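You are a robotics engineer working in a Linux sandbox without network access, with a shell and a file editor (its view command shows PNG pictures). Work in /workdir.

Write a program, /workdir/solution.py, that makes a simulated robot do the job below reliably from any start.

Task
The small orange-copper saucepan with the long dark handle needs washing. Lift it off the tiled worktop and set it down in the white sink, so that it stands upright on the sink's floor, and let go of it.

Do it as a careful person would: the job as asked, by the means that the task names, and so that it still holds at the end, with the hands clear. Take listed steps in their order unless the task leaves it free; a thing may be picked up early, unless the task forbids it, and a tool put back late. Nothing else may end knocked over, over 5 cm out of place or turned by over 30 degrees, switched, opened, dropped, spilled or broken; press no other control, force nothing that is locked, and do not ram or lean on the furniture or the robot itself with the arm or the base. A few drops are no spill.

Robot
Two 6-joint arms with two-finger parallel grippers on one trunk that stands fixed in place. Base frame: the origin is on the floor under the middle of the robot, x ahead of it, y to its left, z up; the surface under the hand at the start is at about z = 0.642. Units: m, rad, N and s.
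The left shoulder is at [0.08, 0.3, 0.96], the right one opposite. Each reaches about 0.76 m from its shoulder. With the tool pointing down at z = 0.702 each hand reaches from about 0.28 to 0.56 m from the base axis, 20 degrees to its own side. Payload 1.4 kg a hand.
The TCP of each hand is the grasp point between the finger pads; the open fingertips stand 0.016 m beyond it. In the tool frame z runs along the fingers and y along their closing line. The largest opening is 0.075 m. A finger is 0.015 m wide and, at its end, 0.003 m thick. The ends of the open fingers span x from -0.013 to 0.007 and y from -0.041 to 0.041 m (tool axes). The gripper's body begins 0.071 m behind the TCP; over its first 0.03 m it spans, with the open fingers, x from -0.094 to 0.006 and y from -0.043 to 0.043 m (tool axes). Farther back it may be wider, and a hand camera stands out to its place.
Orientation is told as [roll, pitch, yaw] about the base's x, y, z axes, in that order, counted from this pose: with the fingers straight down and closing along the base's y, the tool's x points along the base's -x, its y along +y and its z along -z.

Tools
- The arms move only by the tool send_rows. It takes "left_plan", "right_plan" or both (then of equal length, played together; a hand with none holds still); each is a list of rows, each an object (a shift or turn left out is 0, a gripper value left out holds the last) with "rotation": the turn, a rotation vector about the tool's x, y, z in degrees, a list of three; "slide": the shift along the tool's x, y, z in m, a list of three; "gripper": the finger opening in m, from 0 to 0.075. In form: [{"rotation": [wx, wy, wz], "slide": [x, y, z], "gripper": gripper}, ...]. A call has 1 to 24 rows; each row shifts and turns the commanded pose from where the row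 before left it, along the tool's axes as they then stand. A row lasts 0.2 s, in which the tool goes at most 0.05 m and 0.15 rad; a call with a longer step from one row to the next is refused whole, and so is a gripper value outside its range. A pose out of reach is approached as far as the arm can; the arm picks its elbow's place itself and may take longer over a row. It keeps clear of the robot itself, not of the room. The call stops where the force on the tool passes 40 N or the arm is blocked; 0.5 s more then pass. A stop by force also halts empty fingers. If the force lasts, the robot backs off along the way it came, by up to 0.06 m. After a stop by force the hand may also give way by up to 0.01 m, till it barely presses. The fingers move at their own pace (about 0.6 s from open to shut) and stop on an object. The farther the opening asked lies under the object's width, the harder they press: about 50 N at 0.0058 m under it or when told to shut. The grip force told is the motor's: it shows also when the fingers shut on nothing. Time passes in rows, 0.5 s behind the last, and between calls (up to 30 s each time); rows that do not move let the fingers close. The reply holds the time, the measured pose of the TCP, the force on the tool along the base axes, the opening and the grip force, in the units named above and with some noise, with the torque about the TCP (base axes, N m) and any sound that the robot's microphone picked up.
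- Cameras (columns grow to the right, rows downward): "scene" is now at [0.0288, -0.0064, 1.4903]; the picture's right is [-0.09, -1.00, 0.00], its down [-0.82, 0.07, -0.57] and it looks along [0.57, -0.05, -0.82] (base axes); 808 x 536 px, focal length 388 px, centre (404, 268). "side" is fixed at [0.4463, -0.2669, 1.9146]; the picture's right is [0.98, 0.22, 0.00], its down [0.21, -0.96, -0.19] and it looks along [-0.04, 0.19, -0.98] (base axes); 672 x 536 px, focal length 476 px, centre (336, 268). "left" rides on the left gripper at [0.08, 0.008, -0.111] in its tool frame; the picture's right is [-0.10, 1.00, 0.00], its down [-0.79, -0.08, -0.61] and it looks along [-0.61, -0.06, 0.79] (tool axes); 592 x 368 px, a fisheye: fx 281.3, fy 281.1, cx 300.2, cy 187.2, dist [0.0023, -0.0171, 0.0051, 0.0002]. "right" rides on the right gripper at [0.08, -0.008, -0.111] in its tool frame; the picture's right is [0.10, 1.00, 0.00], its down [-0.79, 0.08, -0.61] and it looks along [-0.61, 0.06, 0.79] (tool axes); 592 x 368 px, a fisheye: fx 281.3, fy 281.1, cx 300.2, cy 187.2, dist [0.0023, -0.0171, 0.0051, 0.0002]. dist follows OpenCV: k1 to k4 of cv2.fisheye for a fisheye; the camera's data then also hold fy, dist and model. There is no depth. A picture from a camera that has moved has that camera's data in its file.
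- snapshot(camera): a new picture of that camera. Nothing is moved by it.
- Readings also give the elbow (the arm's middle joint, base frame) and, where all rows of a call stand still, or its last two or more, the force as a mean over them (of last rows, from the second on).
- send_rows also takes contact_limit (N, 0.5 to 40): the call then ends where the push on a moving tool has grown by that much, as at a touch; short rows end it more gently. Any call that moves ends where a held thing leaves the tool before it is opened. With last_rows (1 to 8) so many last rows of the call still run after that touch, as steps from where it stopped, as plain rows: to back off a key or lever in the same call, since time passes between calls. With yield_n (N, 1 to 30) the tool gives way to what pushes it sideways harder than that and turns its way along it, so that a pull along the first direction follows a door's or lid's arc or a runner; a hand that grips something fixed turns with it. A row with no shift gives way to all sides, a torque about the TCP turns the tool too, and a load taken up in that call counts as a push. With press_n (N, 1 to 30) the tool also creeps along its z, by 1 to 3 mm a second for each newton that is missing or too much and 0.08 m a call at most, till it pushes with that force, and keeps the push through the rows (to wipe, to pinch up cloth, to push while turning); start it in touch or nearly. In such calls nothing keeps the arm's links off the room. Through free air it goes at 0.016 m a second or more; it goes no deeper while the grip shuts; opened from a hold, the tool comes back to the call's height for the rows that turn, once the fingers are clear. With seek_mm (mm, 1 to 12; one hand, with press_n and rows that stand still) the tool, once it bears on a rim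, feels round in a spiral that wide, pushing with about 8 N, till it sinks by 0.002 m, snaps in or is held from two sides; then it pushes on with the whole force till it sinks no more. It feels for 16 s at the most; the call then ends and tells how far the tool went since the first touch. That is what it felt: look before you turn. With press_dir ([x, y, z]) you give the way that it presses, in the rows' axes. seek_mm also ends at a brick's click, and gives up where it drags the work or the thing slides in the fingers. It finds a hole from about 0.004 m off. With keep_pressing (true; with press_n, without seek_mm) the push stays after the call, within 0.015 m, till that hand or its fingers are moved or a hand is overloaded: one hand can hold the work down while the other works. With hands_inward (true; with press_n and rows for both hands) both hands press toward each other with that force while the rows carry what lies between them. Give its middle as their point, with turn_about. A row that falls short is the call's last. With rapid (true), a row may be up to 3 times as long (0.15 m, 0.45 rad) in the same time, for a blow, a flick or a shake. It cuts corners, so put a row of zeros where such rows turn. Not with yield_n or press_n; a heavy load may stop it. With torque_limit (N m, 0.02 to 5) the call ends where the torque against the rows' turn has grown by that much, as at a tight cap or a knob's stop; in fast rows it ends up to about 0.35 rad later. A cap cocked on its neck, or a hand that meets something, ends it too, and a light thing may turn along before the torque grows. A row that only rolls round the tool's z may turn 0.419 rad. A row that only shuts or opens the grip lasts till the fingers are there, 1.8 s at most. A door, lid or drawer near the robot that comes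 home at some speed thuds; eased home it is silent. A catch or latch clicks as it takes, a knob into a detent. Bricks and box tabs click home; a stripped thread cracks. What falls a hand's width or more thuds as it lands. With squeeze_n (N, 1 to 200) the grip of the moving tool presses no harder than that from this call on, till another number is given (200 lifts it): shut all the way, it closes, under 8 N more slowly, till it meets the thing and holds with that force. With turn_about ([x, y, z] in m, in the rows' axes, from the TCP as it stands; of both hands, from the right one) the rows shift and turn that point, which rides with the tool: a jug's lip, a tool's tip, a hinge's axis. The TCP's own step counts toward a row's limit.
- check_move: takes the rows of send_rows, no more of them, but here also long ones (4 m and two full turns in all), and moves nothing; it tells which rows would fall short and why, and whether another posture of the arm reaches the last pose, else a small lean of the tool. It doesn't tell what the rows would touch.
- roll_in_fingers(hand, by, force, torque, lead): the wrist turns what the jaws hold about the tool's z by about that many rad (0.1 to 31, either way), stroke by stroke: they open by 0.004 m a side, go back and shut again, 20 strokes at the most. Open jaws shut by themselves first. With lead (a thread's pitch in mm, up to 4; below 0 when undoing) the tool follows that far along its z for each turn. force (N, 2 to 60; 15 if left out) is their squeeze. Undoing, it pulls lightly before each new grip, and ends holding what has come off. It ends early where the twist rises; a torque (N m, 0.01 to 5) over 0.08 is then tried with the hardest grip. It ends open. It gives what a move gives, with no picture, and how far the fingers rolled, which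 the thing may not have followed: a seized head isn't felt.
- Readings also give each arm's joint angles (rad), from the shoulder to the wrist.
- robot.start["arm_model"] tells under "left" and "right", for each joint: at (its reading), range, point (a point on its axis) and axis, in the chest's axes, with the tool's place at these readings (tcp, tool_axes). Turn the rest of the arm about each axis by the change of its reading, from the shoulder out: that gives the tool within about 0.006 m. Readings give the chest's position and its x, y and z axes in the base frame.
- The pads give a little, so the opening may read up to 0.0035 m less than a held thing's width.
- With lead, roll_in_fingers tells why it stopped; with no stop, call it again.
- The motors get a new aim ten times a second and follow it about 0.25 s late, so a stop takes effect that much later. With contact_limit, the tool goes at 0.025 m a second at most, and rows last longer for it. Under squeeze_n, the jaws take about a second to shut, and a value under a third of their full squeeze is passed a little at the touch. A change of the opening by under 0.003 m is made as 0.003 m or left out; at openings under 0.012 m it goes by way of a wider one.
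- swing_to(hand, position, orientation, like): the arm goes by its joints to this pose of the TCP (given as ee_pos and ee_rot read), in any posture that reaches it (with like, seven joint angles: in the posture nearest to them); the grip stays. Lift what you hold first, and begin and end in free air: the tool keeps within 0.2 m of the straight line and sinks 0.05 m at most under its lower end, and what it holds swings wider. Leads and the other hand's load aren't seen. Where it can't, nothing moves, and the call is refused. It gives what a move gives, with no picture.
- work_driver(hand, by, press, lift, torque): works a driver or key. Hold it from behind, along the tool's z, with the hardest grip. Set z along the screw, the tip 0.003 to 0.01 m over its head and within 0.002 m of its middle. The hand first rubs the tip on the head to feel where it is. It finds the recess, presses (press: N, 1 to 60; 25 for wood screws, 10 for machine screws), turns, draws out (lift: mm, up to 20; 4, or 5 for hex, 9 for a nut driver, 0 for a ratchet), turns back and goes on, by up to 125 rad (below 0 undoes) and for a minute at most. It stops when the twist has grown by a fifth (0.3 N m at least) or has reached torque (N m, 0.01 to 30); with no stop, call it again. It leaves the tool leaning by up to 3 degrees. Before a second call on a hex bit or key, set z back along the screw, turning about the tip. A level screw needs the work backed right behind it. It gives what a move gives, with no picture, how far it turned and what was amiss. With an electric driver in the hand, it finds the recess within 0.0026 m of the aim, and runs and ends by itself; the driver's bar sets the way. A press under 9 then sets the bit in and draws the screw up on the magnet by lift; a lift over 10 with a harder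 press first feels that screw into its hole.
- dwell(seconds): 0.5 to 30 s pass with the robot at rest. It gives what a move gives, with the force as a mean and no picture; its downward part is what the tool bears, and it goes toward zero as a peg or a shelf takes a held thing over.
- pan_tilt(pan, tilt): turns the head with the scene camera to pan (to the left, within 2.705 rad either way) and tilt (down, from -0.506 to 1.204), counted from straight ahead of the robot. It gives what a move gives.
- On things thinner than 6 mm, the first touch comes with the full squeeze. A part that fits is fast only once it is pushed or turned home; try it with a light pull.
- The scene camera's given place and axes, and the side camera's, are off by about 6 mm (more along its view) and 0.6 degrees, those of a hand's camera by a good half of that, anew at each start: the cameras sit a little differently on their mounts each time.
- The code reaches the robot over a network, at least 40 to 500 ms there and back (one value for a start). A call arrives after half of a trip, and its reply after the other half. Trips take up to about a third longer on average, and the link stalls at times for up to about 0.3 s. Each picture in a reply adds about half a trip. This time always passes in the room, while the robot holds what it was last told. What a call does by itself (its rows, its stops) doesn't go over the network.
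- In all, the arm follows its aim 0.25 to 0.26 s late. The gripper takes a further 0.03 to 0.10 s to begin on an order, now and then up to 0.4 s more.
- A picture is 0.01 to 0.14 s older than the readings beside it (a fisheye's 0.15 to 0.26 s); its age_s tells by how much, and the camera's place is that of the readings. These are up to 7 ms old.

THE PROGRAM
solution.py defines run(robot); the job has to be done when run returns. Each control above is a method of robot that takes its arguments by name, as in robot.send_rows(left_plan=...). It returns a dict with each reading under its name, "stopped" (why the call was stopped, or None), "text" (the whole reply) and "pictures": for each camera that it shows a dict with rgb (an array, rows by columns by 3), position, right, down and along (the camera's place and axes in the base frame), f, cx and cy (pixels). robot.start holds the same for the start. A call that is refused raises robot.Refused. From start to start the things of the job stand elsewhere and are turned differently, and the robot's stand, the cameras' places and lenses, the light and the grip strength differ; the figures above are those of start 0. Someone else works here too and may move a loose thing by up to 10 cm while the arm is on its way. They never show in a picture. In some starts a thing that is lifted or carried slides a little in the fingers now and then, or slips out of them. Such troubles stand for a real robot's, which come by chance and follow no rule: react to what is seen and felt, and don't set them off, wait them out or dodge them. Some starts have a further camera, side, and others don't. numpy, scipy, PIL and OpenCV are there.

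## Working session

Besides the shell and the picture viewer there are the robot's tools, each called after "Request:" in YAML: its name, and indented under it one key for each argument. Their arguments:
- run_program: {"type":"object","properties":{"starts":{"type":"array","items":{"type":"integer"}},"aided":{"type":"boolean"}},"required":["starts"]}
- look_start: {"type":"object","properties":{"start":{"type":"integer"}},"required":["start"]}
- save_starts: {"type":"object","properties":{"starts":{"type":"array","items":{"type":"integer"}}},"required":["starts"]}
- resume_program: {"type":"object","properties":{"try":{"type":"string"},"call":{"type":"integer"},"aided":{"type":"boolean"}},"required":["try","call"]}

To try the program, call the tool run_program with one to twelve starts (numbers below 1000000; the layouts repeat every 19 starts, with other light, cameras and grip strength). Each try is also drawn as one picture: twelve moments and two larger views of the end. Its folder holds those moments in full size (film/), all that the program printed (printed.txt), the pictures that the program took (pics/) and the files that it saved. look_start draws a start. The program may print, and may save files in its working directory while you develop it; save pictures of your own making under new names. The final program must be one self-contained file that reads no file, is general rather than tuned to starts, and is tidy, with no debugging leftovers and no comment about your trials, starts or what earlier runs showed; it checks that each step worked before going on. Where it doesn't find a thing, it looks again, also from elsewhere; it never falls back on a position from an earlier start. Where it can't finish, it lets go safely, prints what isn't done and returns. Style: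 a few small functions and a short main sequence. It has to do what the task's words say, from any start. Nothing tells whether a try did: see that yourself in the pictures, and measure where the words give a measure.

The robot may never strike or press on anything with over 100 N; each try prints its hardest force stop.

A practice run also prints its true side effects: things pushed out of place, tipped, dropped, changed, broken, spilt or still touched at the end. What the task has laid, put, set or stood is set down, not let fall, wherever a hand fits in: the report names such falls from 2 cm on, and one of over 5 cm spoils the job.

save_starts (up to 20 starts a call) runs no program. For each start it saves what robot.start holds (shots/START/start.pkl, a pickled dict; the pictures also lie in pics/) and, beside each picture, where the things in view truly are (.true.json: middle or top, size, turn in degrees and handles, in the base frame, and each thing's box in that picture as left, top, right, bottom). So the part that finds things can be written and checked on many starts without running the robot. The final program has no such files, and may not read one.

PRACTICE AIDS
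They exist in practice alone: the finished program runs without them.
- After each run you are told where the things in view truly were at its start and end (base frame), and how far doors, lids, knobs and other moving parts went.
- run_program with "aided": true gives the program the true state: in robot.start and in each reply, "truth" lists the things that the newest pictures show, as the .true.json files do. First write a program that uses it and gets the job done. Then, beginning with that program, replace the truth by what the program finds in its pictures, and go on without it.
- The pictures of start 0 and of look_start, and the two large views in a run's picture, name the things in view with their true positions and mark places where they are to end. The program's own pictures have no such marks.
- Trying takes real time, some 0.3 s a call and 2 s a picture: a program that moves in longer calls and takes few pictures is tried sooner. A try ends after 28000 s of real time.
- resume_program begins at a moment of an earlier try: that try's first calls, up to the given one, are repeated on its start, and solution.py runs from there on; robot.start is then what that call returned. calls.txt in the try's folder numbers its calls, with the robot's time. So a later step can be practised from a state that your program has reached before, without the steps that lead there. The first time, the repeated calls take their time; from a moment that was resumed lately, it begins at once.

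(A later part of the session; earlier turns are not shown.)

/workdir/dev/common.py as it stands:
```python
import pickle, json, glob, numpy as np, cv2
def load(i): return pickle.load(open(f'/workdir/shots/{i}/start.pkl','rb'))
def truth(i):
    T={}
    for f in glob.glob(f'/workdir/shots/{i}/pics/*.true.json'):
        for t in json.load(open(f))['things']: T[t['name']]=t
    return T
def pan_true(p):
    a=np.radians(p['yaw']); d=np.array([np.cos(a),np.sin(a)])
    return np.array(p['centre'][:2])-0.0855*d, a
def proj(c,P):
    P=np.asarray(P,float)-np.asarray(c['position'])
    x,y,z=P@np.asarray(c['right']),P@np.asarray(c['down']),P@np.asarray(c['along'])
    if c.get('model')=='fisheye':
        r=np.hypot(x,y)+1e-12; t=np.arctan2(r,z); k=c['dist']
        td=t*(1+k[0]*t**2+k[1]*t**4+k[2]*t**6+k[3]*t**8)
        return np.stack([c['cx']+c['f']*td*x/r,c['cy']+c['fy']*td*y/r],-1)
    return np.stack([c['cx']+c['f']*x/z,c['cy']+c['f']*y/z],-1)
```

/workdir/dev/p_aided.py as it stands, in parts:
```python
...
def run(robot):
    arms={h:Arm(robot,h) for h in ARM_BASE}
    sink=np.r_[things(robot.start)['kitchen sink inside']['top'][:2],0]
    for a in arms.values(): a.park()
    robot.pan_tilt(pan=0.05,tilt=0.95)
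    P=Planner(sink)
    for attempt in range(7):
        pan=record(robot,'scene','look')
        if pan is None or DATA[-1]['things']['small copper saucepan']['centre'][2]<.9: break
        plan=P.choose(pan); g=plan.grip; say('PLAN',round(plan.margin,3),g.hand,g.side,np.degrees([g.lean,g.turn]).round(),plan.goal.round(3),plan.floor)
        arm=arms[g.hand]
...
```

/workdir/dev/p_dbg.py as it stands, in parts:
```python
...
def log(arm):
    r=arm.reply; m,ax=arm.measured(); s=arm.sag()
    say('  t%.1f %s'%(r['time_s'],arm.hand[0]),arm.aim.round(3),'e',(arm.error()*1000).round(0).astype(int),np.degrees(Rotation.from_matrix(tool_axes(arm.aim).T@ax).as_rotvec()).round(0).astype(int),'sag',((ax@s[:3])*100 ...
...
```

```bash
cd /workdir; cut -c1-250 runs/007_start22/log.txt | sed -n 7,70p
```

```text
    look scene PAN [0.341 0.302] -92 tilt 0 foot 0.860 dh -0.000
PLAN 0.039 left 1 [25. 90.] [ 0.435  0.139 -0.698] 0.86
  t32.5 l [0.32  0.372 1.06  0.271 0.5  ] e [0 5 1] [0 0 0] sag [ 0 -5 -1] [0 0 0] Fz 2.0 gap 0.0751 0.0 PAN [0.341 0.302] -92 tilt 0 foot 0.860 dh -0.000  
  t33.9 l [ 0.317  0.371  0.997 -0.035  0.436] e [0 4 6] [-1 -1  0] sag [ 0 -4 -6] [1 1 0] Fz 1.9 gap 0.0751 0.0 PAN [0.399 0.289] -91 tilt 0 foot 0.860 dh -0.000  
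    hover left PAN [0.408 0.288] -90 tilt 0 foot 0.860 dh -0.000
TROUBLE moved
  t35.3 l [ 0.317  0.371  0.997 -0.035  0.436] e [0 3 5] [-1 -1  0] sag [ 0 -3 -5] [1 1 0] Fz 2.4 gap 0.0751 0.1 PAN [0.413 0.287] -90 tilt 0 foot 0.860 dh -0.000  
  t36.5 l [ 0.317  0.371  1.02  -0.035  0.45 ] e [ 0  3 -2] [-1  0  0] sag [ 0 -3  2] [1 0 0] Fz -4.2 gap 0.0751 0.1 PAN [0.413 0.287] -90 tilt 0 foot 0.860 dh -0.000  
  t39.5 l [0.17  0.546 1.06  1.15  0.5  ] e [1 2 1] [0 0 0] sag [-1 -2 -1] [0 0 0] Fz -0.3 gap 0.0751 0.1 PAN [0.413 0.287] -90 tilt 0 foot 0.860 dh -0.000  
    look scene PAN [0.413 0.287] -90 tilt 0 foot 0.860 dh -0.000
PLAN 0.039 left 1 [25. 90.] [ 0.435  0.139 -0.698] 0.86
  t42.8 l [0.326 0.344 1.06  0.165 0.5  ] e [2 4 1] [ 0  0 -1] sag [-2 -4 -1] [0 0 1] Fz 0.4 gap 0.0751 0.0 PAN [0.413 0.287] -90 tilt 0 foot 0.860 dh -0.000  
  t44.2 l [0.386 0.355 0.997 0.    0.436] e [-3  3  5] [-1  0 -1] sag [ 3 -3 -5] [1 0 1] Fz 1.9 gap 0.0751 0.1 PAN [0.413 0.287] -90 tilt 0 foot 0.860 dh -0.000  
    hover left PAN [0.413 0.287] -90 tilt 0 foot 0.860 dh -0.000
  t46.6 l [0.413 0.355 0.902 0.    0.436] e [0 4 4] [0 0 0] sag [ 0 -4 -4] [0 0 0] Fz 2.7 gap 0.0751 0.0 PAN [0.413 0.287] -90 tilt 0 foot 0.860 dh -0.000  
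    low left PAN [0.413 0.287] -90 tilt 0 foot 0.860 dh -0.000
  t48.4 l [0.413 0.355 0.902 0.    0.436] e [1 4 3] [-1  0  0] sag [-1 -4 -3] [1 0 0] Fz 2.3 gap 0.0061 54.0 PAN [0.413 0.292] -92 tilt 5 foot 0.858 dh 0.007  
  t49.6 l [0.407 0.355 0.924 0.    0.436] e [ -4   8 -16] [-2  2  1] sag [ 4 -8 16] [ 2 -2 -1] Fz -7.3 gap 0.0061 52.8 PAN [0.403 0.296] -92 tilt 5 foot 0.857 dh 0.005  
  t51.2 l [0.4   0.355 0.947 0.    0.436] e [-12   7  -8] [-2  4  0] sag [ 15 -14  24] [ 4 -6 -1] Fz -9.9 gap 0.0061 52.9 PAN [0.389 0.295] -91 tilt 6 foot 0.885 dh 0.005  
  t52.4 l [0.4   0.355 0.947 0.    0.436] e [-5  1 -1] [0 1 0] sag [ 18 -15  26] [ 4 -7 -1] Fz -7.3 gap 0.0061 53.3 PAN [0.394 0.291] -91 tilt 6 foot 0.895 dh 0.008  
    up left PAN [0.394 0.291] -91 tilt 6 foot 0.895 dh 0.008
  t55.7 l [0.375 0.173 0.947 0.873 0.436] e [25 58 23] [ 6 -6 11] sag [ -2 -54   3] [ -3  -1 -12] Fz -0.3 gap 0.0 40.4 PAN [0.431 0.183] -35 tilt 1 foot 0.860 dh -0.000 stopped in row 10 (left hand): the held thing left the tool; the comma 
TROUBLE the left arm stopped: stopped in row 10 (left hand): the held thing left the tool; the commanded pose is now the measured one
  t57.4 l [0.4   0.231 0.97  0.648 0.536] e [0 0 0] [0 0 0] sag [0 0 0] [0 0 0] Fz -0.9 gap 0.0751 0.1 PAN [0.43  0.183] -36 tilt 0 foot 0.860 dh -0.000  
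  t58.8 l [0.4   0.231 1.02  0.648 0.536] e [ 2  0 -1] [1 0 0] sag [-2  0  1] [-1  0  0] Fz -3.4 gap 0.0751 0.1 PAN [0.43  0.183] -36 tilt 0 foot 0.860 dh -0.000  
  t61.2 l [ 0.325  0.246  1.06  -0.2    0.5  ] e [ 5 -3 -2] [ 0 -1  0] sag [-5  3  2] [0 1 0] Fz -1.6 gap 0.0751 0.1 PAN [0.43  0.183] -36 tilt 0 foot 0.860 dh -0.000  
  t64.6 l [0.17  0.546 1.06  1.15  0.5  ] e [ 3 -3 -8] [1 0 0] sag [-3  3  8] [-1  0  0] Fz 1.4 gap 0.0751 0.1 PAN [0.43  0.183] -36 tilt 0 foot 0.860 dh -0.000  
    look scene PAN [0.43  0.183] -36 tilt 0 foot 0.860 dh -0.000
PLAN 0.043 right 1 [45. 90.] [ 0.578 -0.18  -1.92 ] 0.642
  t70.3 r [ 0.197 -0.067  1.06   1.038  0.5  ] e [3 2 0] [0 0 1] sag [-3 -2  0] [ 0  0 -1] Fz 0.9 gap 0.0751 0.1 PAN [0.43  0.183] -36 tilt 0 foot 0.860 dh -0.000  
  t73.1 r [0.341 0.177 1.005 0.942 0.785] e [1 0 5] [0 0 0] sag [-1  0 -5] [0 0 0] Fz 2.0 gap 0.0751 0.0 PAN [0.43  0.183] -36 tilt 0 foot 0.860 dh -0.000  
    hover right PAN [0.43  0.183] -36 tilt 0 foot 0.860 dh -0.000
  t75.7 r [0.375 0.223 0.91  0.942 0.785] e [-3 -3  3] [0 0 0] sag [ 3  3 -3] [0 0 0] Fz 0.1 gap 0.0751 0.0 PAN [0.43  0.183] -36 tilt 0 foot 0.860 dh -0.000  
    low right PAN [0.43  0.183] -36 tilt 0 foot 0.860 dh -0.000
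  t77.7 r [0.375 0.223 0.91  0.942 0.785] e [0 0 5] [0 0 0] sag [ 0  0 -5] [0 0 0] Fz -0.1 gap 0.0076 53.0 PAN [0.427 0.163] -53 tilt 0 foot 0.860 dh -0.000  
  t79.1 r [0.367 0.212 0.933 0.942 0.785] e [  1   3 -15] [-1  0  0] sag [-1 -3 15] [1 0 0] Fz -1.5 gap 0.0074 53.2 PAN [0.42  0.157] -52 tilt 0 foot 0.859 dh -0.000  
  t80.7 r [0.359 0.201 0.955 0.942 0.785] e [-11 -10 -33] [-1  6  1] sag [11  7 48] [ 2 -7 -1] Fz -6.9 gap 0.0068 52.6 PAN [0.401 0.133] -50 tilt 3 foot 0.854 dh -0.003  
  t82.1 r [0.359 0.201 0.955 0.942 0.785] e [-12  -7 -11] [-1  3  1] sag [18 10 61] [  3 -10  -2] Fz -8.7 gap 0.0068 53.3 PAN [0.4   0.134] -50 tilt 2 foot 0.873 dh -0.004  
    up right PAN [0.4   0.134] -50 tilt 2 foot 0.873 dh -0.004
  t85.9 r [0.509 0.063 0.955 0.297 0.785] e [15 -7 38] [ 4 -6 -2] sag [ 3  5 24] [ 0 -3  0] Fz -0.8 gap 0.0 36.9 PAN [ 0.499 -0.123] -42 tilt 90 foot 0.582 dh -0.062 stopped in row 11 (right hand): the held thing left the tool; the comm ['heard: thud
TROUBLE the right arm stopped: stopped in row 11 (right hand): the held thing left the tool; the commanded pose is now the measured one
  t87.7 r [0.524 0.056 0.993 0.367 0.894] e [1 1 1] [6 0 0] sag [-1 -1 -1] [0 0 0] Fz 1.1 gap 0.0751 0.1 PAN [ 0.499 -0.123] -42 tilt 90 foot 0.582 dh -0.062  
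  t88.9 r [0.524 0.056 1.02  0.367 0.894] e [ 1  3 -1] [0 0 0] sag [-1 -3  1] [0 0 0] Fz 1.5 gap 0.0751 0.0 PAN [ 0.499 -0.123] -42 tilt 90 foot 0.582 dh -0.062  
  t92.0 r [ 0.274 -0.136  1.06   0.655  0.5  ] e [4 4 2] [ 0 -1  0] sag [-4 -4 -2] [0 1 0] Fz 1.8 gap 0.0751 0.1 PAN [ 0.499 -0.123] -42 tilt 90 foot 0.582 dh -0.062  
  t96.2 r [ 0.17  -0.546  1.06  -1.15   0.5  ] e [ 3 -3 -2] [0 0 0] sag [-3  3  2] [0 0 0] Fz 3.2 gap 0.0751 0.0 PAN [ 0.499 -0.123] -42 tilt 90 foot 0.582 dh -0.062  
    look scene PAN [ 0.499 -0.123] -42 tilt 90 foot 0.582 dh -0.062
```

View /workdir/runs/007_start22/film.png

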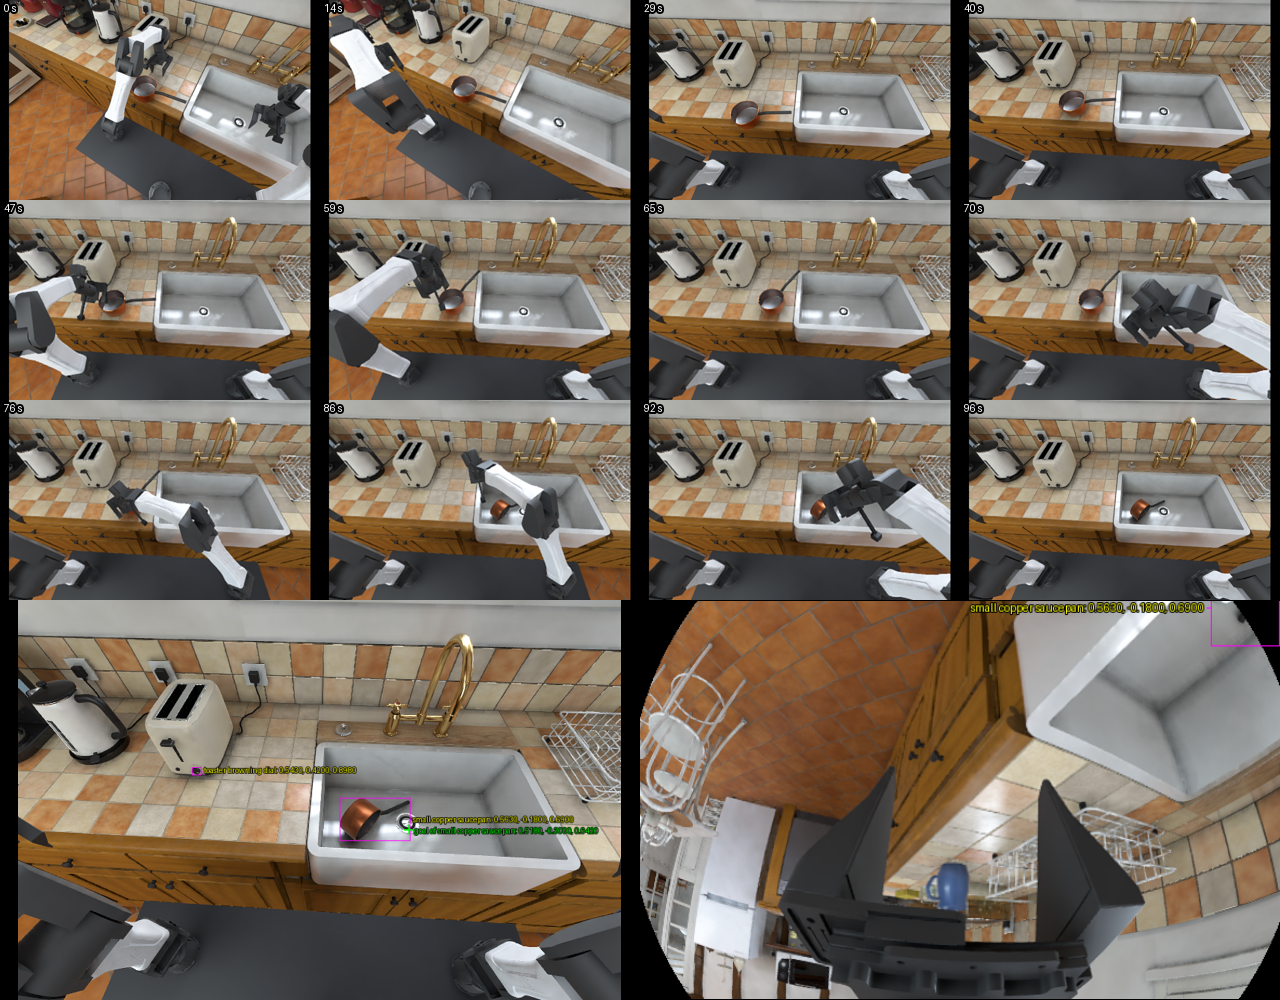

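```bash
cd /workdir; cat > dev/brief.py <<'E'
import sys,re
for f in sys.argv[1:]:
    print('=====',f)
    for l in open(f+'/log.txt'):
        l=l.rstrip()
        m=re.match(r'\s+t([\d.]+) (\w) \[(.*?)\] e \[(.*?)\] \[(.*?)\] sag \[(.*?)\] \[(.*?)\] Fz (\S+) gap (\S+) (\S+) (.*)',l)
        if m:
            if float(m[9])<.07 or 'stop' in l or 'reach' in l or prevgap<.07:
                z=m[3].split()[2]
                print(' ',m[1],m[2],'z',z[:5],'e',' '.join(m[4].split()),'| sag',' '.join(m[6].split()),'|',' '.join(m[7].split()),'| gap',m[9],' '.join(m[11].replace('PAN','').split())[:120])
            prevgap=float(m[9])
        elif not re.match(r'\s+(low|up|hover|released)',l): print(l[:150])
        if 'prevgap' not in dir(): prevgap=1
E
sed -i 's/^for f in sys.argv\[1:\]:/prevgap=1\nfor f in sys.argv[1:]:/' dev/brief.py; python3 dev/brief.py runs/007_start24 runs/007_start26 runs/007_start28 runs/007_start31
```

```text
===== runs/007_start24
    look scene PAN [0.383 0.248] 63 tilt 0 foot 0.860 dh -0.000
PLAN 0.019 left -1 [  25. -100.] [0.428 0.165 2.443] 0.86
TROUBLE moved
    look scene PAN [0.445 0.231] 60 tilt 0 foot 0.860 dh -0.000
PLAN 0.026 left -1 [ 25. -90.] [ 0.428  0.165 -0.175] 0.86
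  51.8 l z 0.897 e 4 3 4 | sag -4 -3 -4 | 0 1 1 | gap 0.0062 [0.443 0.229] 61 tilt 1 foot 0.860 dh 0.001
  53.2 l z 0.924 e -8 -1 -18 | sag 8 1 18 | -2 -3 2 | gap 0.0059 [0.43 0.23] 60 tilt 3 foot 0.856 dh -0.002
  54.8 l z 0.947 e -14 0 -11 | sag 21 1 29 | -4 -6 3 | gap 0.0059 [0.42 0.234] 60 tilt 4 foot 0.886 dh -0.002
  56.1 l z 0.947 e -5 1 -2 | sag 23 0 33 | -5 -7 3 | gap 0.0059 [0.428 0.235] 60 tilt 2 foot 0.902 dh 0.002
  60.0 l z 0.947 e -15 -8 12 | sag 23 -13 21 | -6 -3 7 | gap 0.0059 [0.411 0.173] -8 tilt 4 foot 0.910 dh -0.001
  62.1 l z 0.908 e -5 -1 5 | sag 26 -14 16 | -7 -2 6 | gap 0.0059 [0.42 0.164] -10 tilt 2 foot 0.872 dh 0.003
  64.0 l z 0.9 e -10 3 2 | sag 10 -3 -2 | -2 0 2 | gap 0.0059 [0.415 0.169] -10 tilt 0 foot 0.862 dh -0.000
  65.0 l z 0.892 e -10 3 9 | sag 10 -3 -9 | -2 0 2 | gap 0.0059 [0.415 0.17 ] -10 tilt 1 foot 0.860 dh -0.000
  66.6 l z 0.892 e 1 1 4 | sag -1 -1 -4 | 0 1 1 | gap 0.0749 [0.417 0.169] -10 tilt 1 foot 0.857 dh -0.002
    look scene PAN [0.417 0.169] -10 tilt 1 foot 0.857 dh -0.002
PLAN 0.034 right 1 [ 45. 100.] [ 0.648 -0.13  -1.396] 0.642
  91.2 r z 0.901 e 8 5 14 | sag -8 -5 -14 | -1 2 1 | gap 0.0066 [0.419 0.153] -26 tilt 0 foot 0.862 dh -0.000
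  92.7 r z 0.933 e -2 6 -12 | sag 2 -6 12 | 2 0 0 | gap 0.0066 [0.416 0.143] -25 tilt 3 foot 0.852 dh -0.003
  94.3 r z 0.955 e -10 -12 -25 | sag 12 6 37 | 4 -4 -4 | gap 0.0066 [0.413 0.111] -28 tilt 9 foot 0.842 dh -0.009
  95.7 r z 0.955 e -8 -12 -14 | sag 17 16 52 | 6 -7 -7 | gap 0.007 [0.413 0.107] -29 tilt 9 foot 0.842 dh -0.012
  98.7 r z 0.955 e -6 -7 5 | sag 24 10 48 | 5 -9 -5 | gap 0.0066 [0.543 0.005] -61 tilt 3 foot 0.891 dh -0.004
  101.3 r z 0.955 e 3 -8 -1 | sag 22 0 48 | 3 -9 -2 | gap 0.007 [ 0.638 -0.141] -97 tilt 2 foot 0.891 dh -0.002
  103.9 r z 0.748 e -8 -5 6 | sag 31 3 42 | 2 -8 -2 | gap 0.007 [ 0.624 -0.141] -98 tilt 4 foot 0.677 dh -0.006
  105.8 r z 0.706 e -2 -1 1 | sag 34 4 41 | 2 -9 -3 | gap 0.0066 [ 0.631 -0.136] -98 tilt 5 foot 0.627 dh -0.007
  107.8 r z 0.698 e -6 0 1 | sag 6 0 -1 | 0 -1 -1 | gap 0.0062 [ 0.63 -0.135] -96 tilt 2 foot 0.637 dh -0.003
  108.8 r z 0.69 e -3 0 6 | sag 3 0 -6 | 0 -1 -1 | gap 0.0062 [ 0.633 -0.135] -96 tilt 1 foot 0.639 dh -0.002
  110.4 r z 0.69 e -2 1 5 | sag 2 -1 -5 | 0 -1 -1 | gap 0.0749 [ 0.632 -0.134] -96 tilt 0 foot 0.642 dh 0.000
  116.7 r z 1.02 e -2 -1 -5 | sag 2 1 5 | 0 1 -1 | gap 0.0749 [ 0.632 -0.134] -96 tilt 0 foot 0.642 dh 0.000 ['right hand out of reach, approached as far as the arm can: row 4 (row 4
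TROUBLE the right arm stopped: out of reach
    look scene PAN [ 0.632 -0.134] -96 tilt 0 foot 0.642 dh 0.000
===== runs/007_start26
    look scene PAN [0.472 0.198] -27 tilt 0 foot 0.860 dh -0.000
PLAN 0.038 right 1 [ 45. 100.] [ 0.578 -0.23  -2.094] 0.642
  46.6 r z 0.904 e 3 2 11 | sag -3 -2 -11 | 0 1 0 | gap 0.0056 [0.472 0.189] -36 tilt 1 foot 0.859 dh -0.000
  48.2 r z 0.933 e -2 6 -18 | sag 2 -6 18 | 1 -1 -1 | gap 0.0054 [0.464 0.181] -34 tilt 0 foot 0.860 dh -0.000
  50.1 r z 0.955 e -13 -15 -33 | sag 14 10 50 | 4 -7 -3 | gap 0.0046 [0.449 0.147] -36 tilt 4 foot 0.849 dh -0.005
  52.1 r z 0.955 e -3 -11 1 | sag 13 16 51 | 4 -9 -4 | gap 0.0029 [0.462 0.155] -31 tilt 8 foot 0.865 dh -0.006
  55.0 r z 0.955 e -5 -1 -13 | sag 22 8 64 | 4 -11 -2 | gap 0.0029 [0.54 0.034] -59 tilt 6 foot 0.866 dh -0.002
  57.8 r z 0.955 e 4 -3 5 | sag 16 -4 60 | 2 -9 0 | gap 0.0029 [ 0.583 -0.105] -91 tilt 10 foot 0.884 dh 0.000
  60.4 r z 0.955 e 2 -6 13 | sag 10 -9 46 | 2 -7 0 | gap 0.0029 [ 0.583 -0.237] -123 tilt 11 foot 0.885 dh -0.004
  63.3 r z 0.747 e -5 -5 16 | sag 17 -5 30 | 1 -6 -1 | gap 0.0029 [ 0.573 -0.238] -124 tilt 10 foot 0.678 dh -0.005
  65.5 r z 0.705 e 0 -2 9 | sag 19 -3 20 | 1 -5 -1 | gap 0.0029 [ 0.579 -0.234] -123 tilt 9 foot 0.634 dh -0.004
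  67.6 r z 0.697 e 0 0 13 | sag 0 0 -13 | 0 -1 0 | gap 0.0029 [ 0.581 -0.234] -123 tilt 8 foot 0.638 dh -0.002
  68.9 r z 0.704 e 0 1 7 | sag 0 -1 -7 | 0 -1 0 | gap 0.0027 [ 0.581 -0.234] -123 tilt 7 foot 0.638 dh -0.002
  70.8 r z 0.704 e 3 1 8 | sag -3 -1 -8 | 0 0 0 | gap 0.075 [ 0.583 -0.238] -118 tilt 0 foot 0.642 dh 0.000
    look scene PAN [ 0.583 -0.238] -118 tilt 0 foot 0.642 dh 0.000
===== runs/007_start28
    look scene PAN [0.434 0.436] -115 tilt 0 foot 0.860 dh -0.000
PLAN 0.036 left 1 [ 35. 110.] [ 0.395  0.172 -1.047] 0.86
  36.7 l z 0.906 e 2 3 3 | sag -2 -3 -3 | 1 0 -1 | gap 0.0056 [0.436 0.439] -114 tilt 4 foot 0.858 dh 0.005
  38.1 l z 0.928 e 2 3 -18 | sag -2 -3 18 | 1 -1 -2 | gap 0.0056 [0.427 0.438] -116 tilt 3 foot 0.859 dh 0.005
  39.8 l z 0.951 e -12 4 -11 | sag 9 -6 29 | 1 -5 -1 | gap 0.0056 [0.407 0.44 ] -114 tilt 6 foot 0.885 dh 0.009
  41.0 l z 0.951 e -2 3 3 | sag 9 -8 26 | 2 -5 -1 | gap 0.0056 [0.414 0.441] -114 tilt 4 foot 0.901 dh 0.006
  43.8 l z 0.951 e -9 4 -2 | sag 21 -7 28 | 4 -6 -4 | gap 0.0056 [0.426 0.272] -88 tilt 3 foot 0.892 dh 0.001
  46.2 l z 0.951 e -5 14 7 | sag 24 -10 22 | 6 -3 -7 | gap 0.0056 [0.376 0.175] -61 tilt 3 foot 0.889 dh -0.006
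  48.0 l z 0.917 e -2 2 6 | sag 26 -9 17 | 6 -3 -7 | gap 0.0056 [0.393 0.179] -59 tilt 1 foot 0.870 dh 0.002
  49.9 l z 0.909 e -9 3 1 | sag 9 -3 -1 | 2 0 -2 | gap 0.005 [0.386 0.181] -58 tilt 0 foot 0.860 dh -0.000
  50.9 l z 0.901 e -8 3 9 | sag 8 -3 -9 | 2 0 -2 | gap 0.005 [0.387 0.181] -59 tilt 0 foot 0.860 dh -0.000
  52.5 l z 0.901 e 0 -2 2 | sag 0 2 -2 | 0 0 0 | gap 0.0751 [0.387 0.181] -59 tilt 0 foot 0.860 dh -0.000
    look scene PAN [0.387 0.181] -59 tilt 0 foot 0.860 dh -0.000
PLAN 0.045 right 1 [ 35. 130.] [ 0.578 -0.1   -1.571] 0.642
  73.0 r z 0.895 e 8 -7 10 | sag -8 7 -10 | -1 1 -1 | gap 0.0065 [0.384 0.187] -54 tilt 1 foot 0.860 dh -0.000
  74.6 r z 0.928 e 1 -4 -21 | sag -1 4 21 | 1 -1 -1 | gap 0.0063 [0.375 0.179] -52 tilt 0 foot 0.860 dh -0.000
  76.2 r z 0.951 e -14 -18 -29 | sag 13 21 51 | 3 -9 -3 | gap 0.0063 [0.358 0.156] -52 tilt 6 foot 0.862 dh 0.002
  77.8 r z 0.951 e -9 -3 -1 | sag 17 19 54 | 5 -10 -3 | gap 0.0063 [0.362 0.17 ] -52 tilt 1 foot 0.898 dh -0.002
  80.4 r z 0.951 e -2 0 1 | sag 22 13 54 | 4 -9 -4 | gap 0.0063 [0.49 0.055] -68 tilt 2 foot 0.903 dh -0.001
  82.8 r z 0.951 e 2 3 2 | sag 22 4 52 | 4 -9 -4 | gap 0.0063 [ 0.575 -0.09 ] -83 tilt 3 foot 0.903 dh -0.002
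  85.4 r z 0.737 e -13 -5 20 | sag 35 9 32 | 5 -8 -4 | gap 0.0063 [ 0.56 -0.098] -83 tilt 4 foot 0.707 dh -0.002
  87.6 r z 0.695 e -6 -2 -4 | sag 42 12 35 | 5 -8 -4 | gap 0.0063 [ 0.567 -0.095] -83 tilt 2 foot 0.646 dh -0.001
  89.7 r z 0.687 e -12 -3 -2 | sag 12 3 2 | 2 -2 -1 | gap 0.0061 [ 0.563 -0.096] -83 tilt 0 foot 0.640 dh -0.001
  90.7 r z 0.679 e -12 -2 5 | sag 12 2 -5 | 2 -2 -1 | gap 0.0061 [ 0.563 -0.096] -83 tilt 0 foot 0.642 dh 0.000
  92.7 r z 0.679 e -13 -1 5 | sag 13 1 -5 | 2 -2 -1 | gap 0.0751 [ 0.563 -0.096] -83 tilt 0 foot 0.642 dh 0.000 ["right hand out of reach, approached as far as the arm can: row 1 (row 1
  98.8 r z 1.02 e 18 -6 -34 | sag -18 6 34 | 2 -4 -1 | gap 0.0751 [ 0.563 -0.096] -83 tilt 0 foot 0.642 dh 0.000 ["right hand out of reach, approached as far as the arm can: row 3 (row 3
TROUBLE the right arm stopped: out of reach
  101.0 r z 1.02 e 2 2 -22 | sag -2 -2 22 | 0 1 0 | gap 0.0751 [ 0.563 -0.096] -83 tilt 0 foot 0.642 dh 0.000 ["right hand out of reach, approached as far as the arm can: row 2 (row 2
===== runs/007_start31
    look scene PAN [0.518 0.209] -149 tilt 0 foot 0.860 dh -0.000
PLAN 0.03 left 1 [ 25. 120.] [ 0.453  0.126 -1.222] 0.86
TROUBLE moved
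    look scene PAN [0.578 0.288] -149 tilt 0 foot 0.860 dh -0.000
PLAN 0.025 left -1 [ 25. 120.] [ 0.453  0.126 -1.745] 0.86
  49.5 l z 0.902 e -3 -1 2 | sag 3 1 -2 | -1 0 0 | gap 0.0057 [0.576 0.285] -148 tilt 3 foot 0.851 dh -0.005
  50.7 l z 0.924 e -6 -4 -18 | sag 6 4 18 | -2 -1 1 | gap 0.0057 [0.568 0.285] -148 tilt 2 foot 0.858 dh -0.001
  52.3 l z 0.947 e -11 -4 -21 | sag 16 8 39 | -4 -5 1 | gap 0.0057 [0.557 0.287] -148 tilt 5 foot 0.872 dh 0.002
  53.6 l z 0.947 e -4 0 1 | sag 17 8 39 | -5 -6 2 | gap 0.0057 [0.563 0.289] -148 tilt 3 foot 0.894 dh -0.004
  56.7 l z 0.947 e -4 9 18 | sag 8 9 22 | -1 -4 0 | gap 0.0057 [0.441 0.128] -99 tilt 9 foot 0.892 dh -0.015
  58.8 l z 0.912 e -1 4 0 | sag 9 7 21 | 1 -3 0 | gap 0.0057 [0.454 0.127] -99 tilt 5 foot 0.850 dh -0.009
  60.4 l z 0.904 e -5 -1 0 | sag 5 1 0 | 1 -1 0 | gap 0.0057 [0.451 0.124] -99 tilt 4 foot 0.846 dh -0.007
  61.5 l z 0.896 e -5 -1 8 | sag 5 1 -8 | 0 0 0 | gap 0.0057 [0.451 0.125] -99 tilt 4 foot 0.846 dh -0.007
  63.9 l z 0.896 e -5 0 8 | sag 5 0 -8 | 0 -1 0 | gap 0.0749 [0.453 0.129] -100 tilt 0 foot 0.860 dh -0.000
    look scene PAN [0.453 0.129] -100 tilt 0 foot 0.860 dh -0.000
PLAN 0.045 right 1 [ 35. 160.] [ 0.608 -0.12  -1.571] 0.642
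  87.2 r z 0.897 e -3 7 9 | sag 3 -7 -9 | 2 1 -1 | gap 0.0044 [0.45 0.13] -101 tilt 5 foot 0.858 dh 0.001
  88.5 r z 0.928 e -4 8 -20 | sag 4 -8 20 | 2 -1 -1 | gap 0.0044 [0.446 0.125] -101 tilt 4 foot 0.857 dh 0.004
  90.1 r z 0.951 e -12 -7 -21 | sag 15 0 42 | 4 -6 -2 | gap 0.0044 [0.432 0.104] -101 tilt 7 foot 0.877 dh 0.010
  91.5 r z 0.951 e -4 -4 -1 | sag 16 1 43 | 4 -7 -3 | gap 0.0044 [0.44 0.106] -102 tilt 6 foot 0.899 dh 0.004
  93.8 r z 0.951 e -5 0 -3 | sag 20 2 47 | 5 -6 -5 | gap 0.0044 [0.538 0.003] -98 tilt 3 foot 0.899 dh 0.001
  96.1 r z 0.951 e -4 4 12 | sag 22 1 35 | 5 -4 -6 | gap 0.0044 [ 0.603 -0.119] -92 tilt 3 foot 0.911 dh -0.003
  98.7 r z 0.738 e -11 2 9 | sag 33 1 26 | 6 -3 -6 | gap 0.0044 [ 0.596 -0.12 ] -91 tilt 4 foot 0.702 dh 0.002
  100.7 r z 0.696 e -8 0 -4 | sag 41 0 30 | 7 -3 -6 | gap 0.0044 [ 0.597 -0.118] -90 tilt 3 foot 0.646 dh 0.002
  102.4 r z 0.688 e -14 3 -3 | sag 14 -3 3 | 2 -1 -2 | gap 0.0044 [ 0.595 -0.121] -92 tilt 1 foot 0.642 dh 0.001
  103.4 r z 0.68 e -13 3 4 | sag 13 -3 -4 | 3 0 -2 | gap 0.0044 [ 0.596 -0.121] -92 tilt 1 foot 0.642 dh 0.000
  104.4 r z 0.672 e -13 3 11 | sag 13 -3 -11 | 3 0 -3 | gap 0.0044 [ 0.596 -0.121] -92 tilt 0 foot 0.642 dh -0.001
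  106.0 r z 0.672 e 1 6 8 | sag -1 -6 -8 | 0 1 -1 | gap 0.0744 [ 0.596 -0.121] -92 tilt 0 foot 0.642 dh 0.000
  112.0 r z 1.02 e 5 3 -1 | sag -5 -3 1 | -2 3 1 | gap 0.0744 [ 0.596 -0.121] -92 tilt 0 foot 0.642 dh 0.000 ["right hand out of reach, approached as far as the arm can: row 4 (row 4
TROUBLE the right arm stopped: out of reach
    look scene PAN [ 0.596 -0.121] -92 tilt 0 foot 0.642 dh 0.000
```

```bash
cd /workdir/dev; cat >> common.py <<'E'
def records(pattern='/workdir/runs/*/data.pkl'):
    out=[]
    for f in sorted(glob.glob(pattern)):
        for k,d in enumerate(pickle.load(open(f,'rb'))):
            d['id']='%s:%d'%(f.split('/')[-2].replace('_start','s'),k); d['start']=int(f.split('/')[-2].split('start')[1]); out.append(d)
    return out
def true_sink(start): return np.r_[truth(start%19)['kitchen sink inside']['top'][:2],0] if 'kitchen sink inside' in truth(start%19) else None
def sheet(ims,cols,w,out,labels=None):
    R=[]
    for k,im in enumerate(ims):
        im=cv2.resize(np.ascontiguousarray(im[...,::-1]),(w,int(im.shape[0]*w/im.shape[1])),interpolation=cv2.INTER_AREA if w<im.shape[1] else cv2.INTER_CUBIC)
        if labels: cv2.putText(im,labels[k],(3,12),0,.42,(0,255,0),1)
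        R.append(im)
    h=max(i.shape[0] for i in R); R=[np.pad(i,((0,h-i.shape[0]),(0,0),(0,0))) for i in R]
    while len(R)%cols: R.append(np.zeros_like(R[0]))
    cv2.imwrite(out,np.vstack([np.hstack(R[k:k+cols]) for k in range(0,len(R),cols)]))
E
python3 - <<'E'
from common import *
D=records(); print(len(D))
H=[d for d in D if d['tag']=='hover']
sheet([d['pic']['rgb'] for d in H],4,450,'/tmp/m1.png',[d['id']+' %s L%d'%(d['cam'],np.degrees(d['extra'][0]['lean']).round()) for d in H])
H=[d for d in D if d['tag'] in('low','up')][:20]
sheet([d['pic']['rgb'] for d in H],4,400,'/tmp/m2.png',[d['id']+' %s %s L%d'%(d['tag'],d['cam'],np.degrees(d['extra'][0]['lean']).round()) for d in H])
E
```

```text
75
```

View /tmp/m1.png

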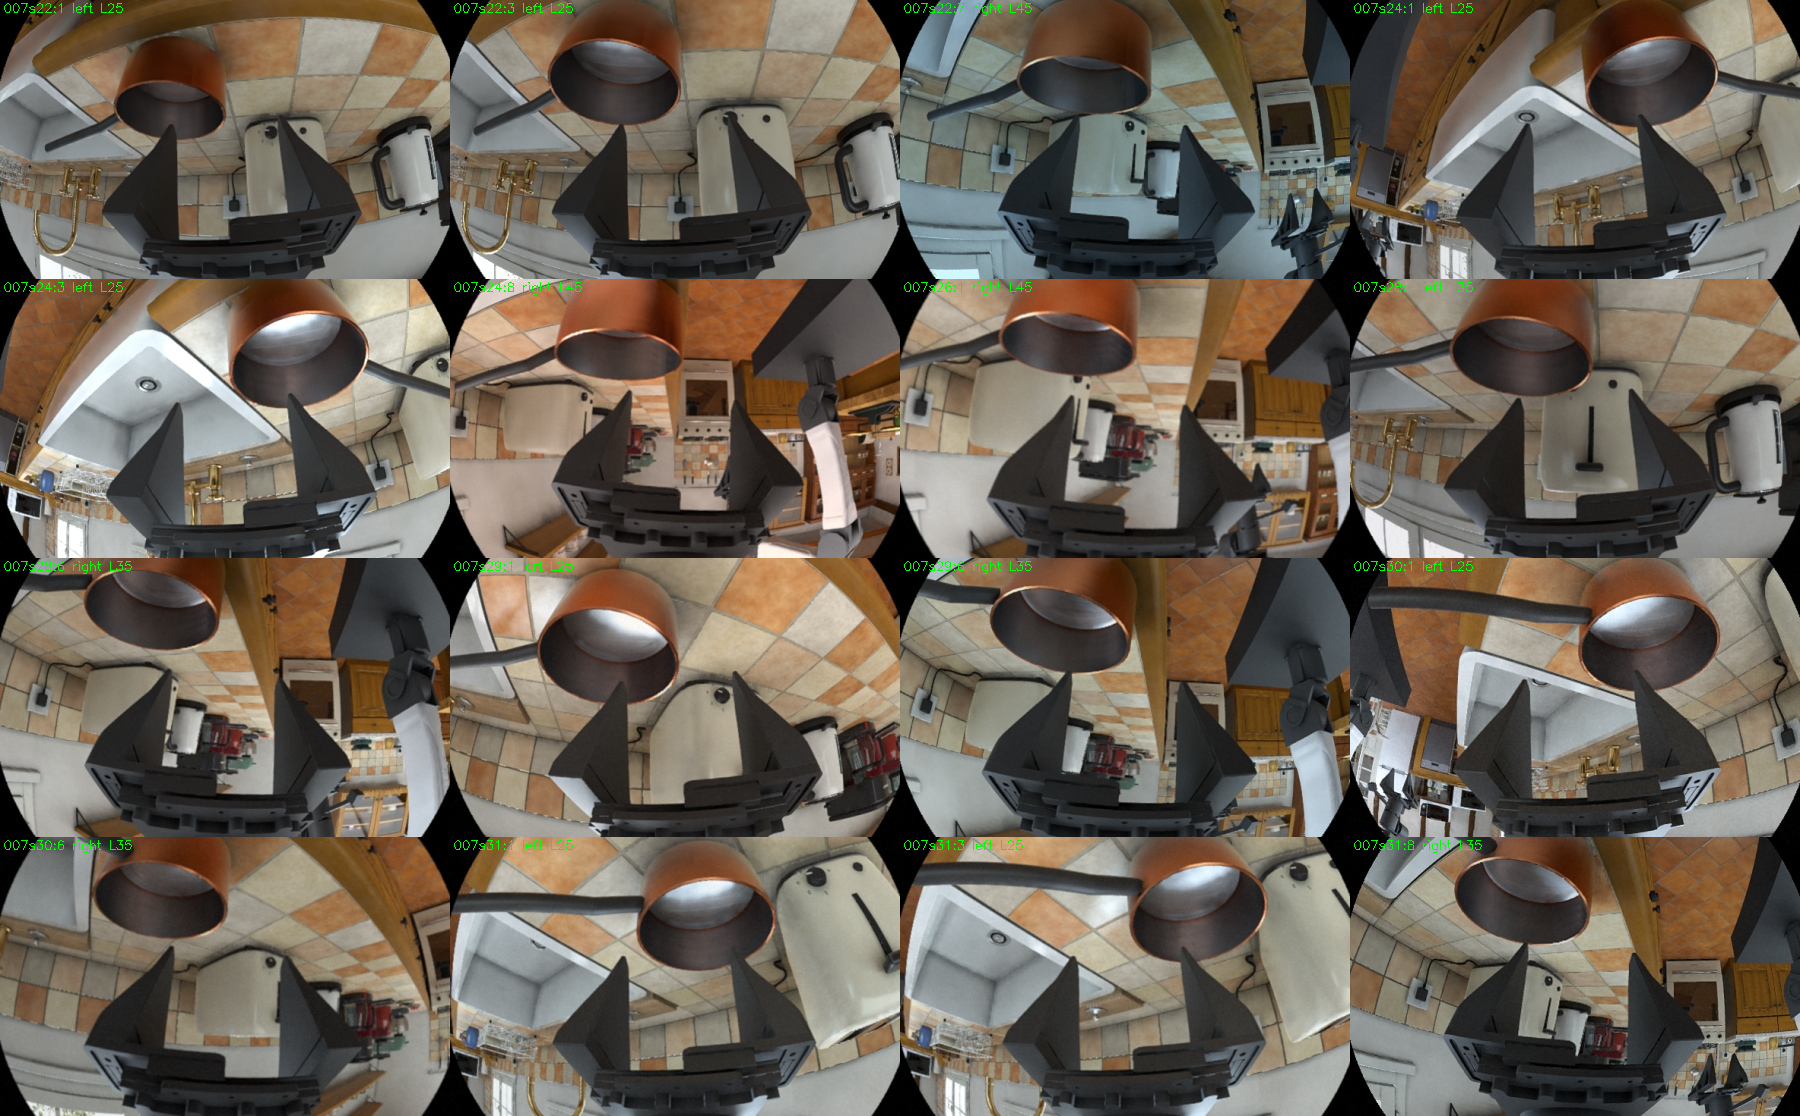

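View /tmp/m2.png

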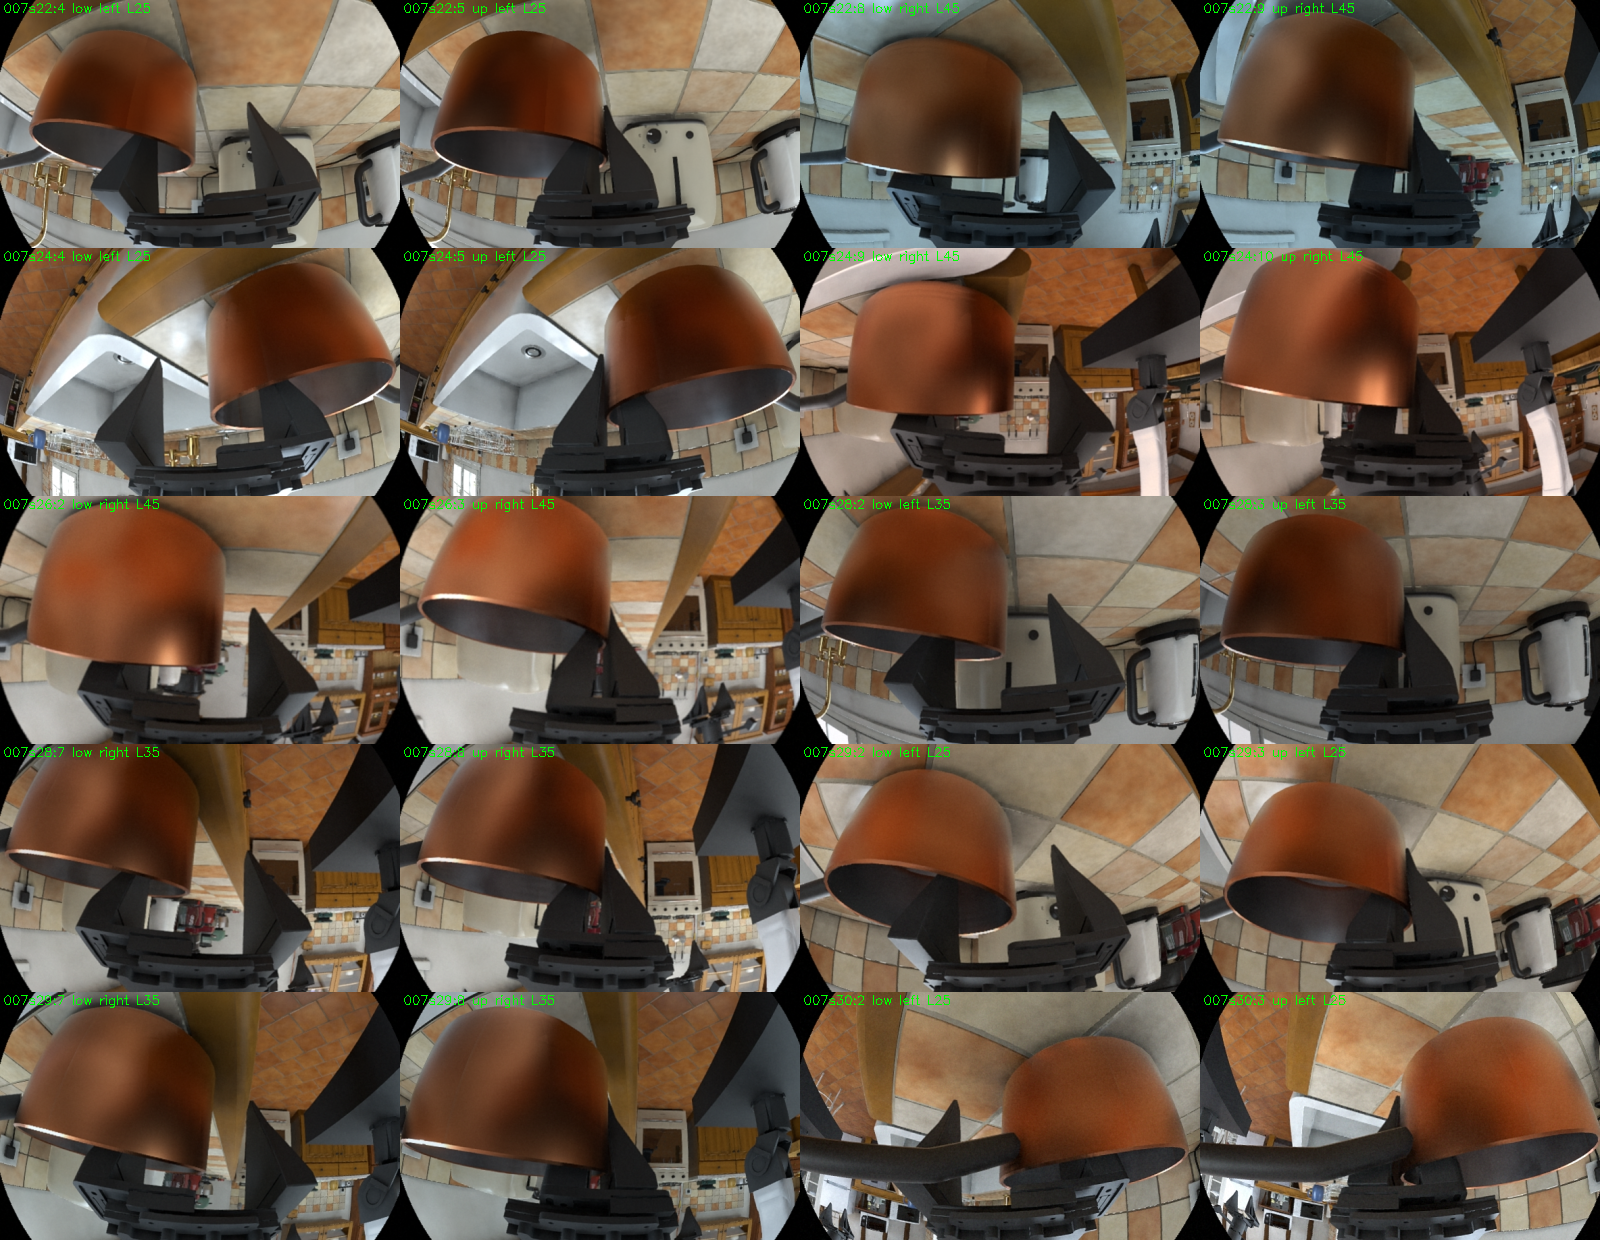

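```bash
cd /workdir/dev; python3 - <<'E'
from common import *
D=records()
H=[d for d in D if d['tag']=='look']; print(len(H))
sheet([d['pic']['rgb'][40:440,100:740] for d in H[::2]],3,600,'/tmp/m1.png',[d['id'] for d in H[::2]])
for i in range(19): print(i,true_sink(i),end='; ')
E
grep -rh "out of reach" ../runs/00[2-6]*/printed.txt | cut -c1-700 | head -4; ls ../runs/007_start28; tail -3 ../runs/007_start28/calls.txt
```

```text
22
0 [ 0.518 -0.25   0.   ]; 1 [ 0.568 -0.3    0.   ]; 2 [ 0.568 -0.25   0.   ]; 3 [ 0.518 -0.3    0.   ]; 4 [ 0.568 -0.4    0.   ]; 5 [ 0.568 -0.25   0.   ]; 6 [ 0.518 -0.3    0.   ]; 7 [ 0.518 -0.35   0.   ]; 8 [ 0.568 -0.2    0.   ]; 9 [ 0.518 -0.25   0.   ]; 10 [ 0.518 -0.25   0.   ]; 11 [ 0.568 -0.4    0.   ]; 12 [ 0.568 -0.3    0.   ]; 13 [ 0.568 -0.3    0.   ]; 14 [ 0.568 -0.25   0.   ]; 15 [ 0.568 -0.3    0.   ]; 16 [ 0.518 -0.2    0.   ]; 17 [ 0.518 -0.3    0.   ]; 18 [ 0.518 -0.3    0.   ]; left hand out of reach, approached as far as the arm can: row 6 (row 6: joint 4 at its end (1 is at the shoulder); short by 0.024 m and 0.0 rad)
t 5.1 cmd [0.537 0.284 0.985] err [1. 2. 9.] [-0.2 -1.9 -0.2] F [-6.3, 0.6, -3.2] M [-0.01, -0.12, -0.02] gap 0.0749 0.0  ['left hand out of reach, approached as far as the arm can: row 1 (row 1: joint 4 at its end (1 is at the shoulder); short by 0.008 m and 0.035 rad)']
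t 13.2 cmd [0.537 0.284 0.99 ] err [  2.   4. -29.] [2.1 0.7 0.3] F [-6.5, 0.0, -8.5] M [0.32, -0.39, 0.05] gap 0.0069 53.6  ['left hand out of reach, approached as far as the arm can: row 6 (row 6: joint 4 at its end (1 is at the shoulder); short by 0.014 m and 0.0 rad)']
t 34.0 cmd [0.537 0.284 0.99 ] err [ 6. -4. -7.] [-0.2 -3.   0. ] F [-6.9, 0.5, -3.4] M [0.04, -0.28, 0.05] gap 0.0746 0.1  ['left hand out of reach, approached as far as the arm can: row 5 (row 5: joint 4 at its end (1 is at the shoulder); short by 0.015 m and 0.0 rad)']
calls.txt
data.pkl
film
film.png
log.txt
pics
printed.txt
solution.py
50 98.8 s send_rows
51 100.0 s send_rows
52 101.0 s send_rows
```

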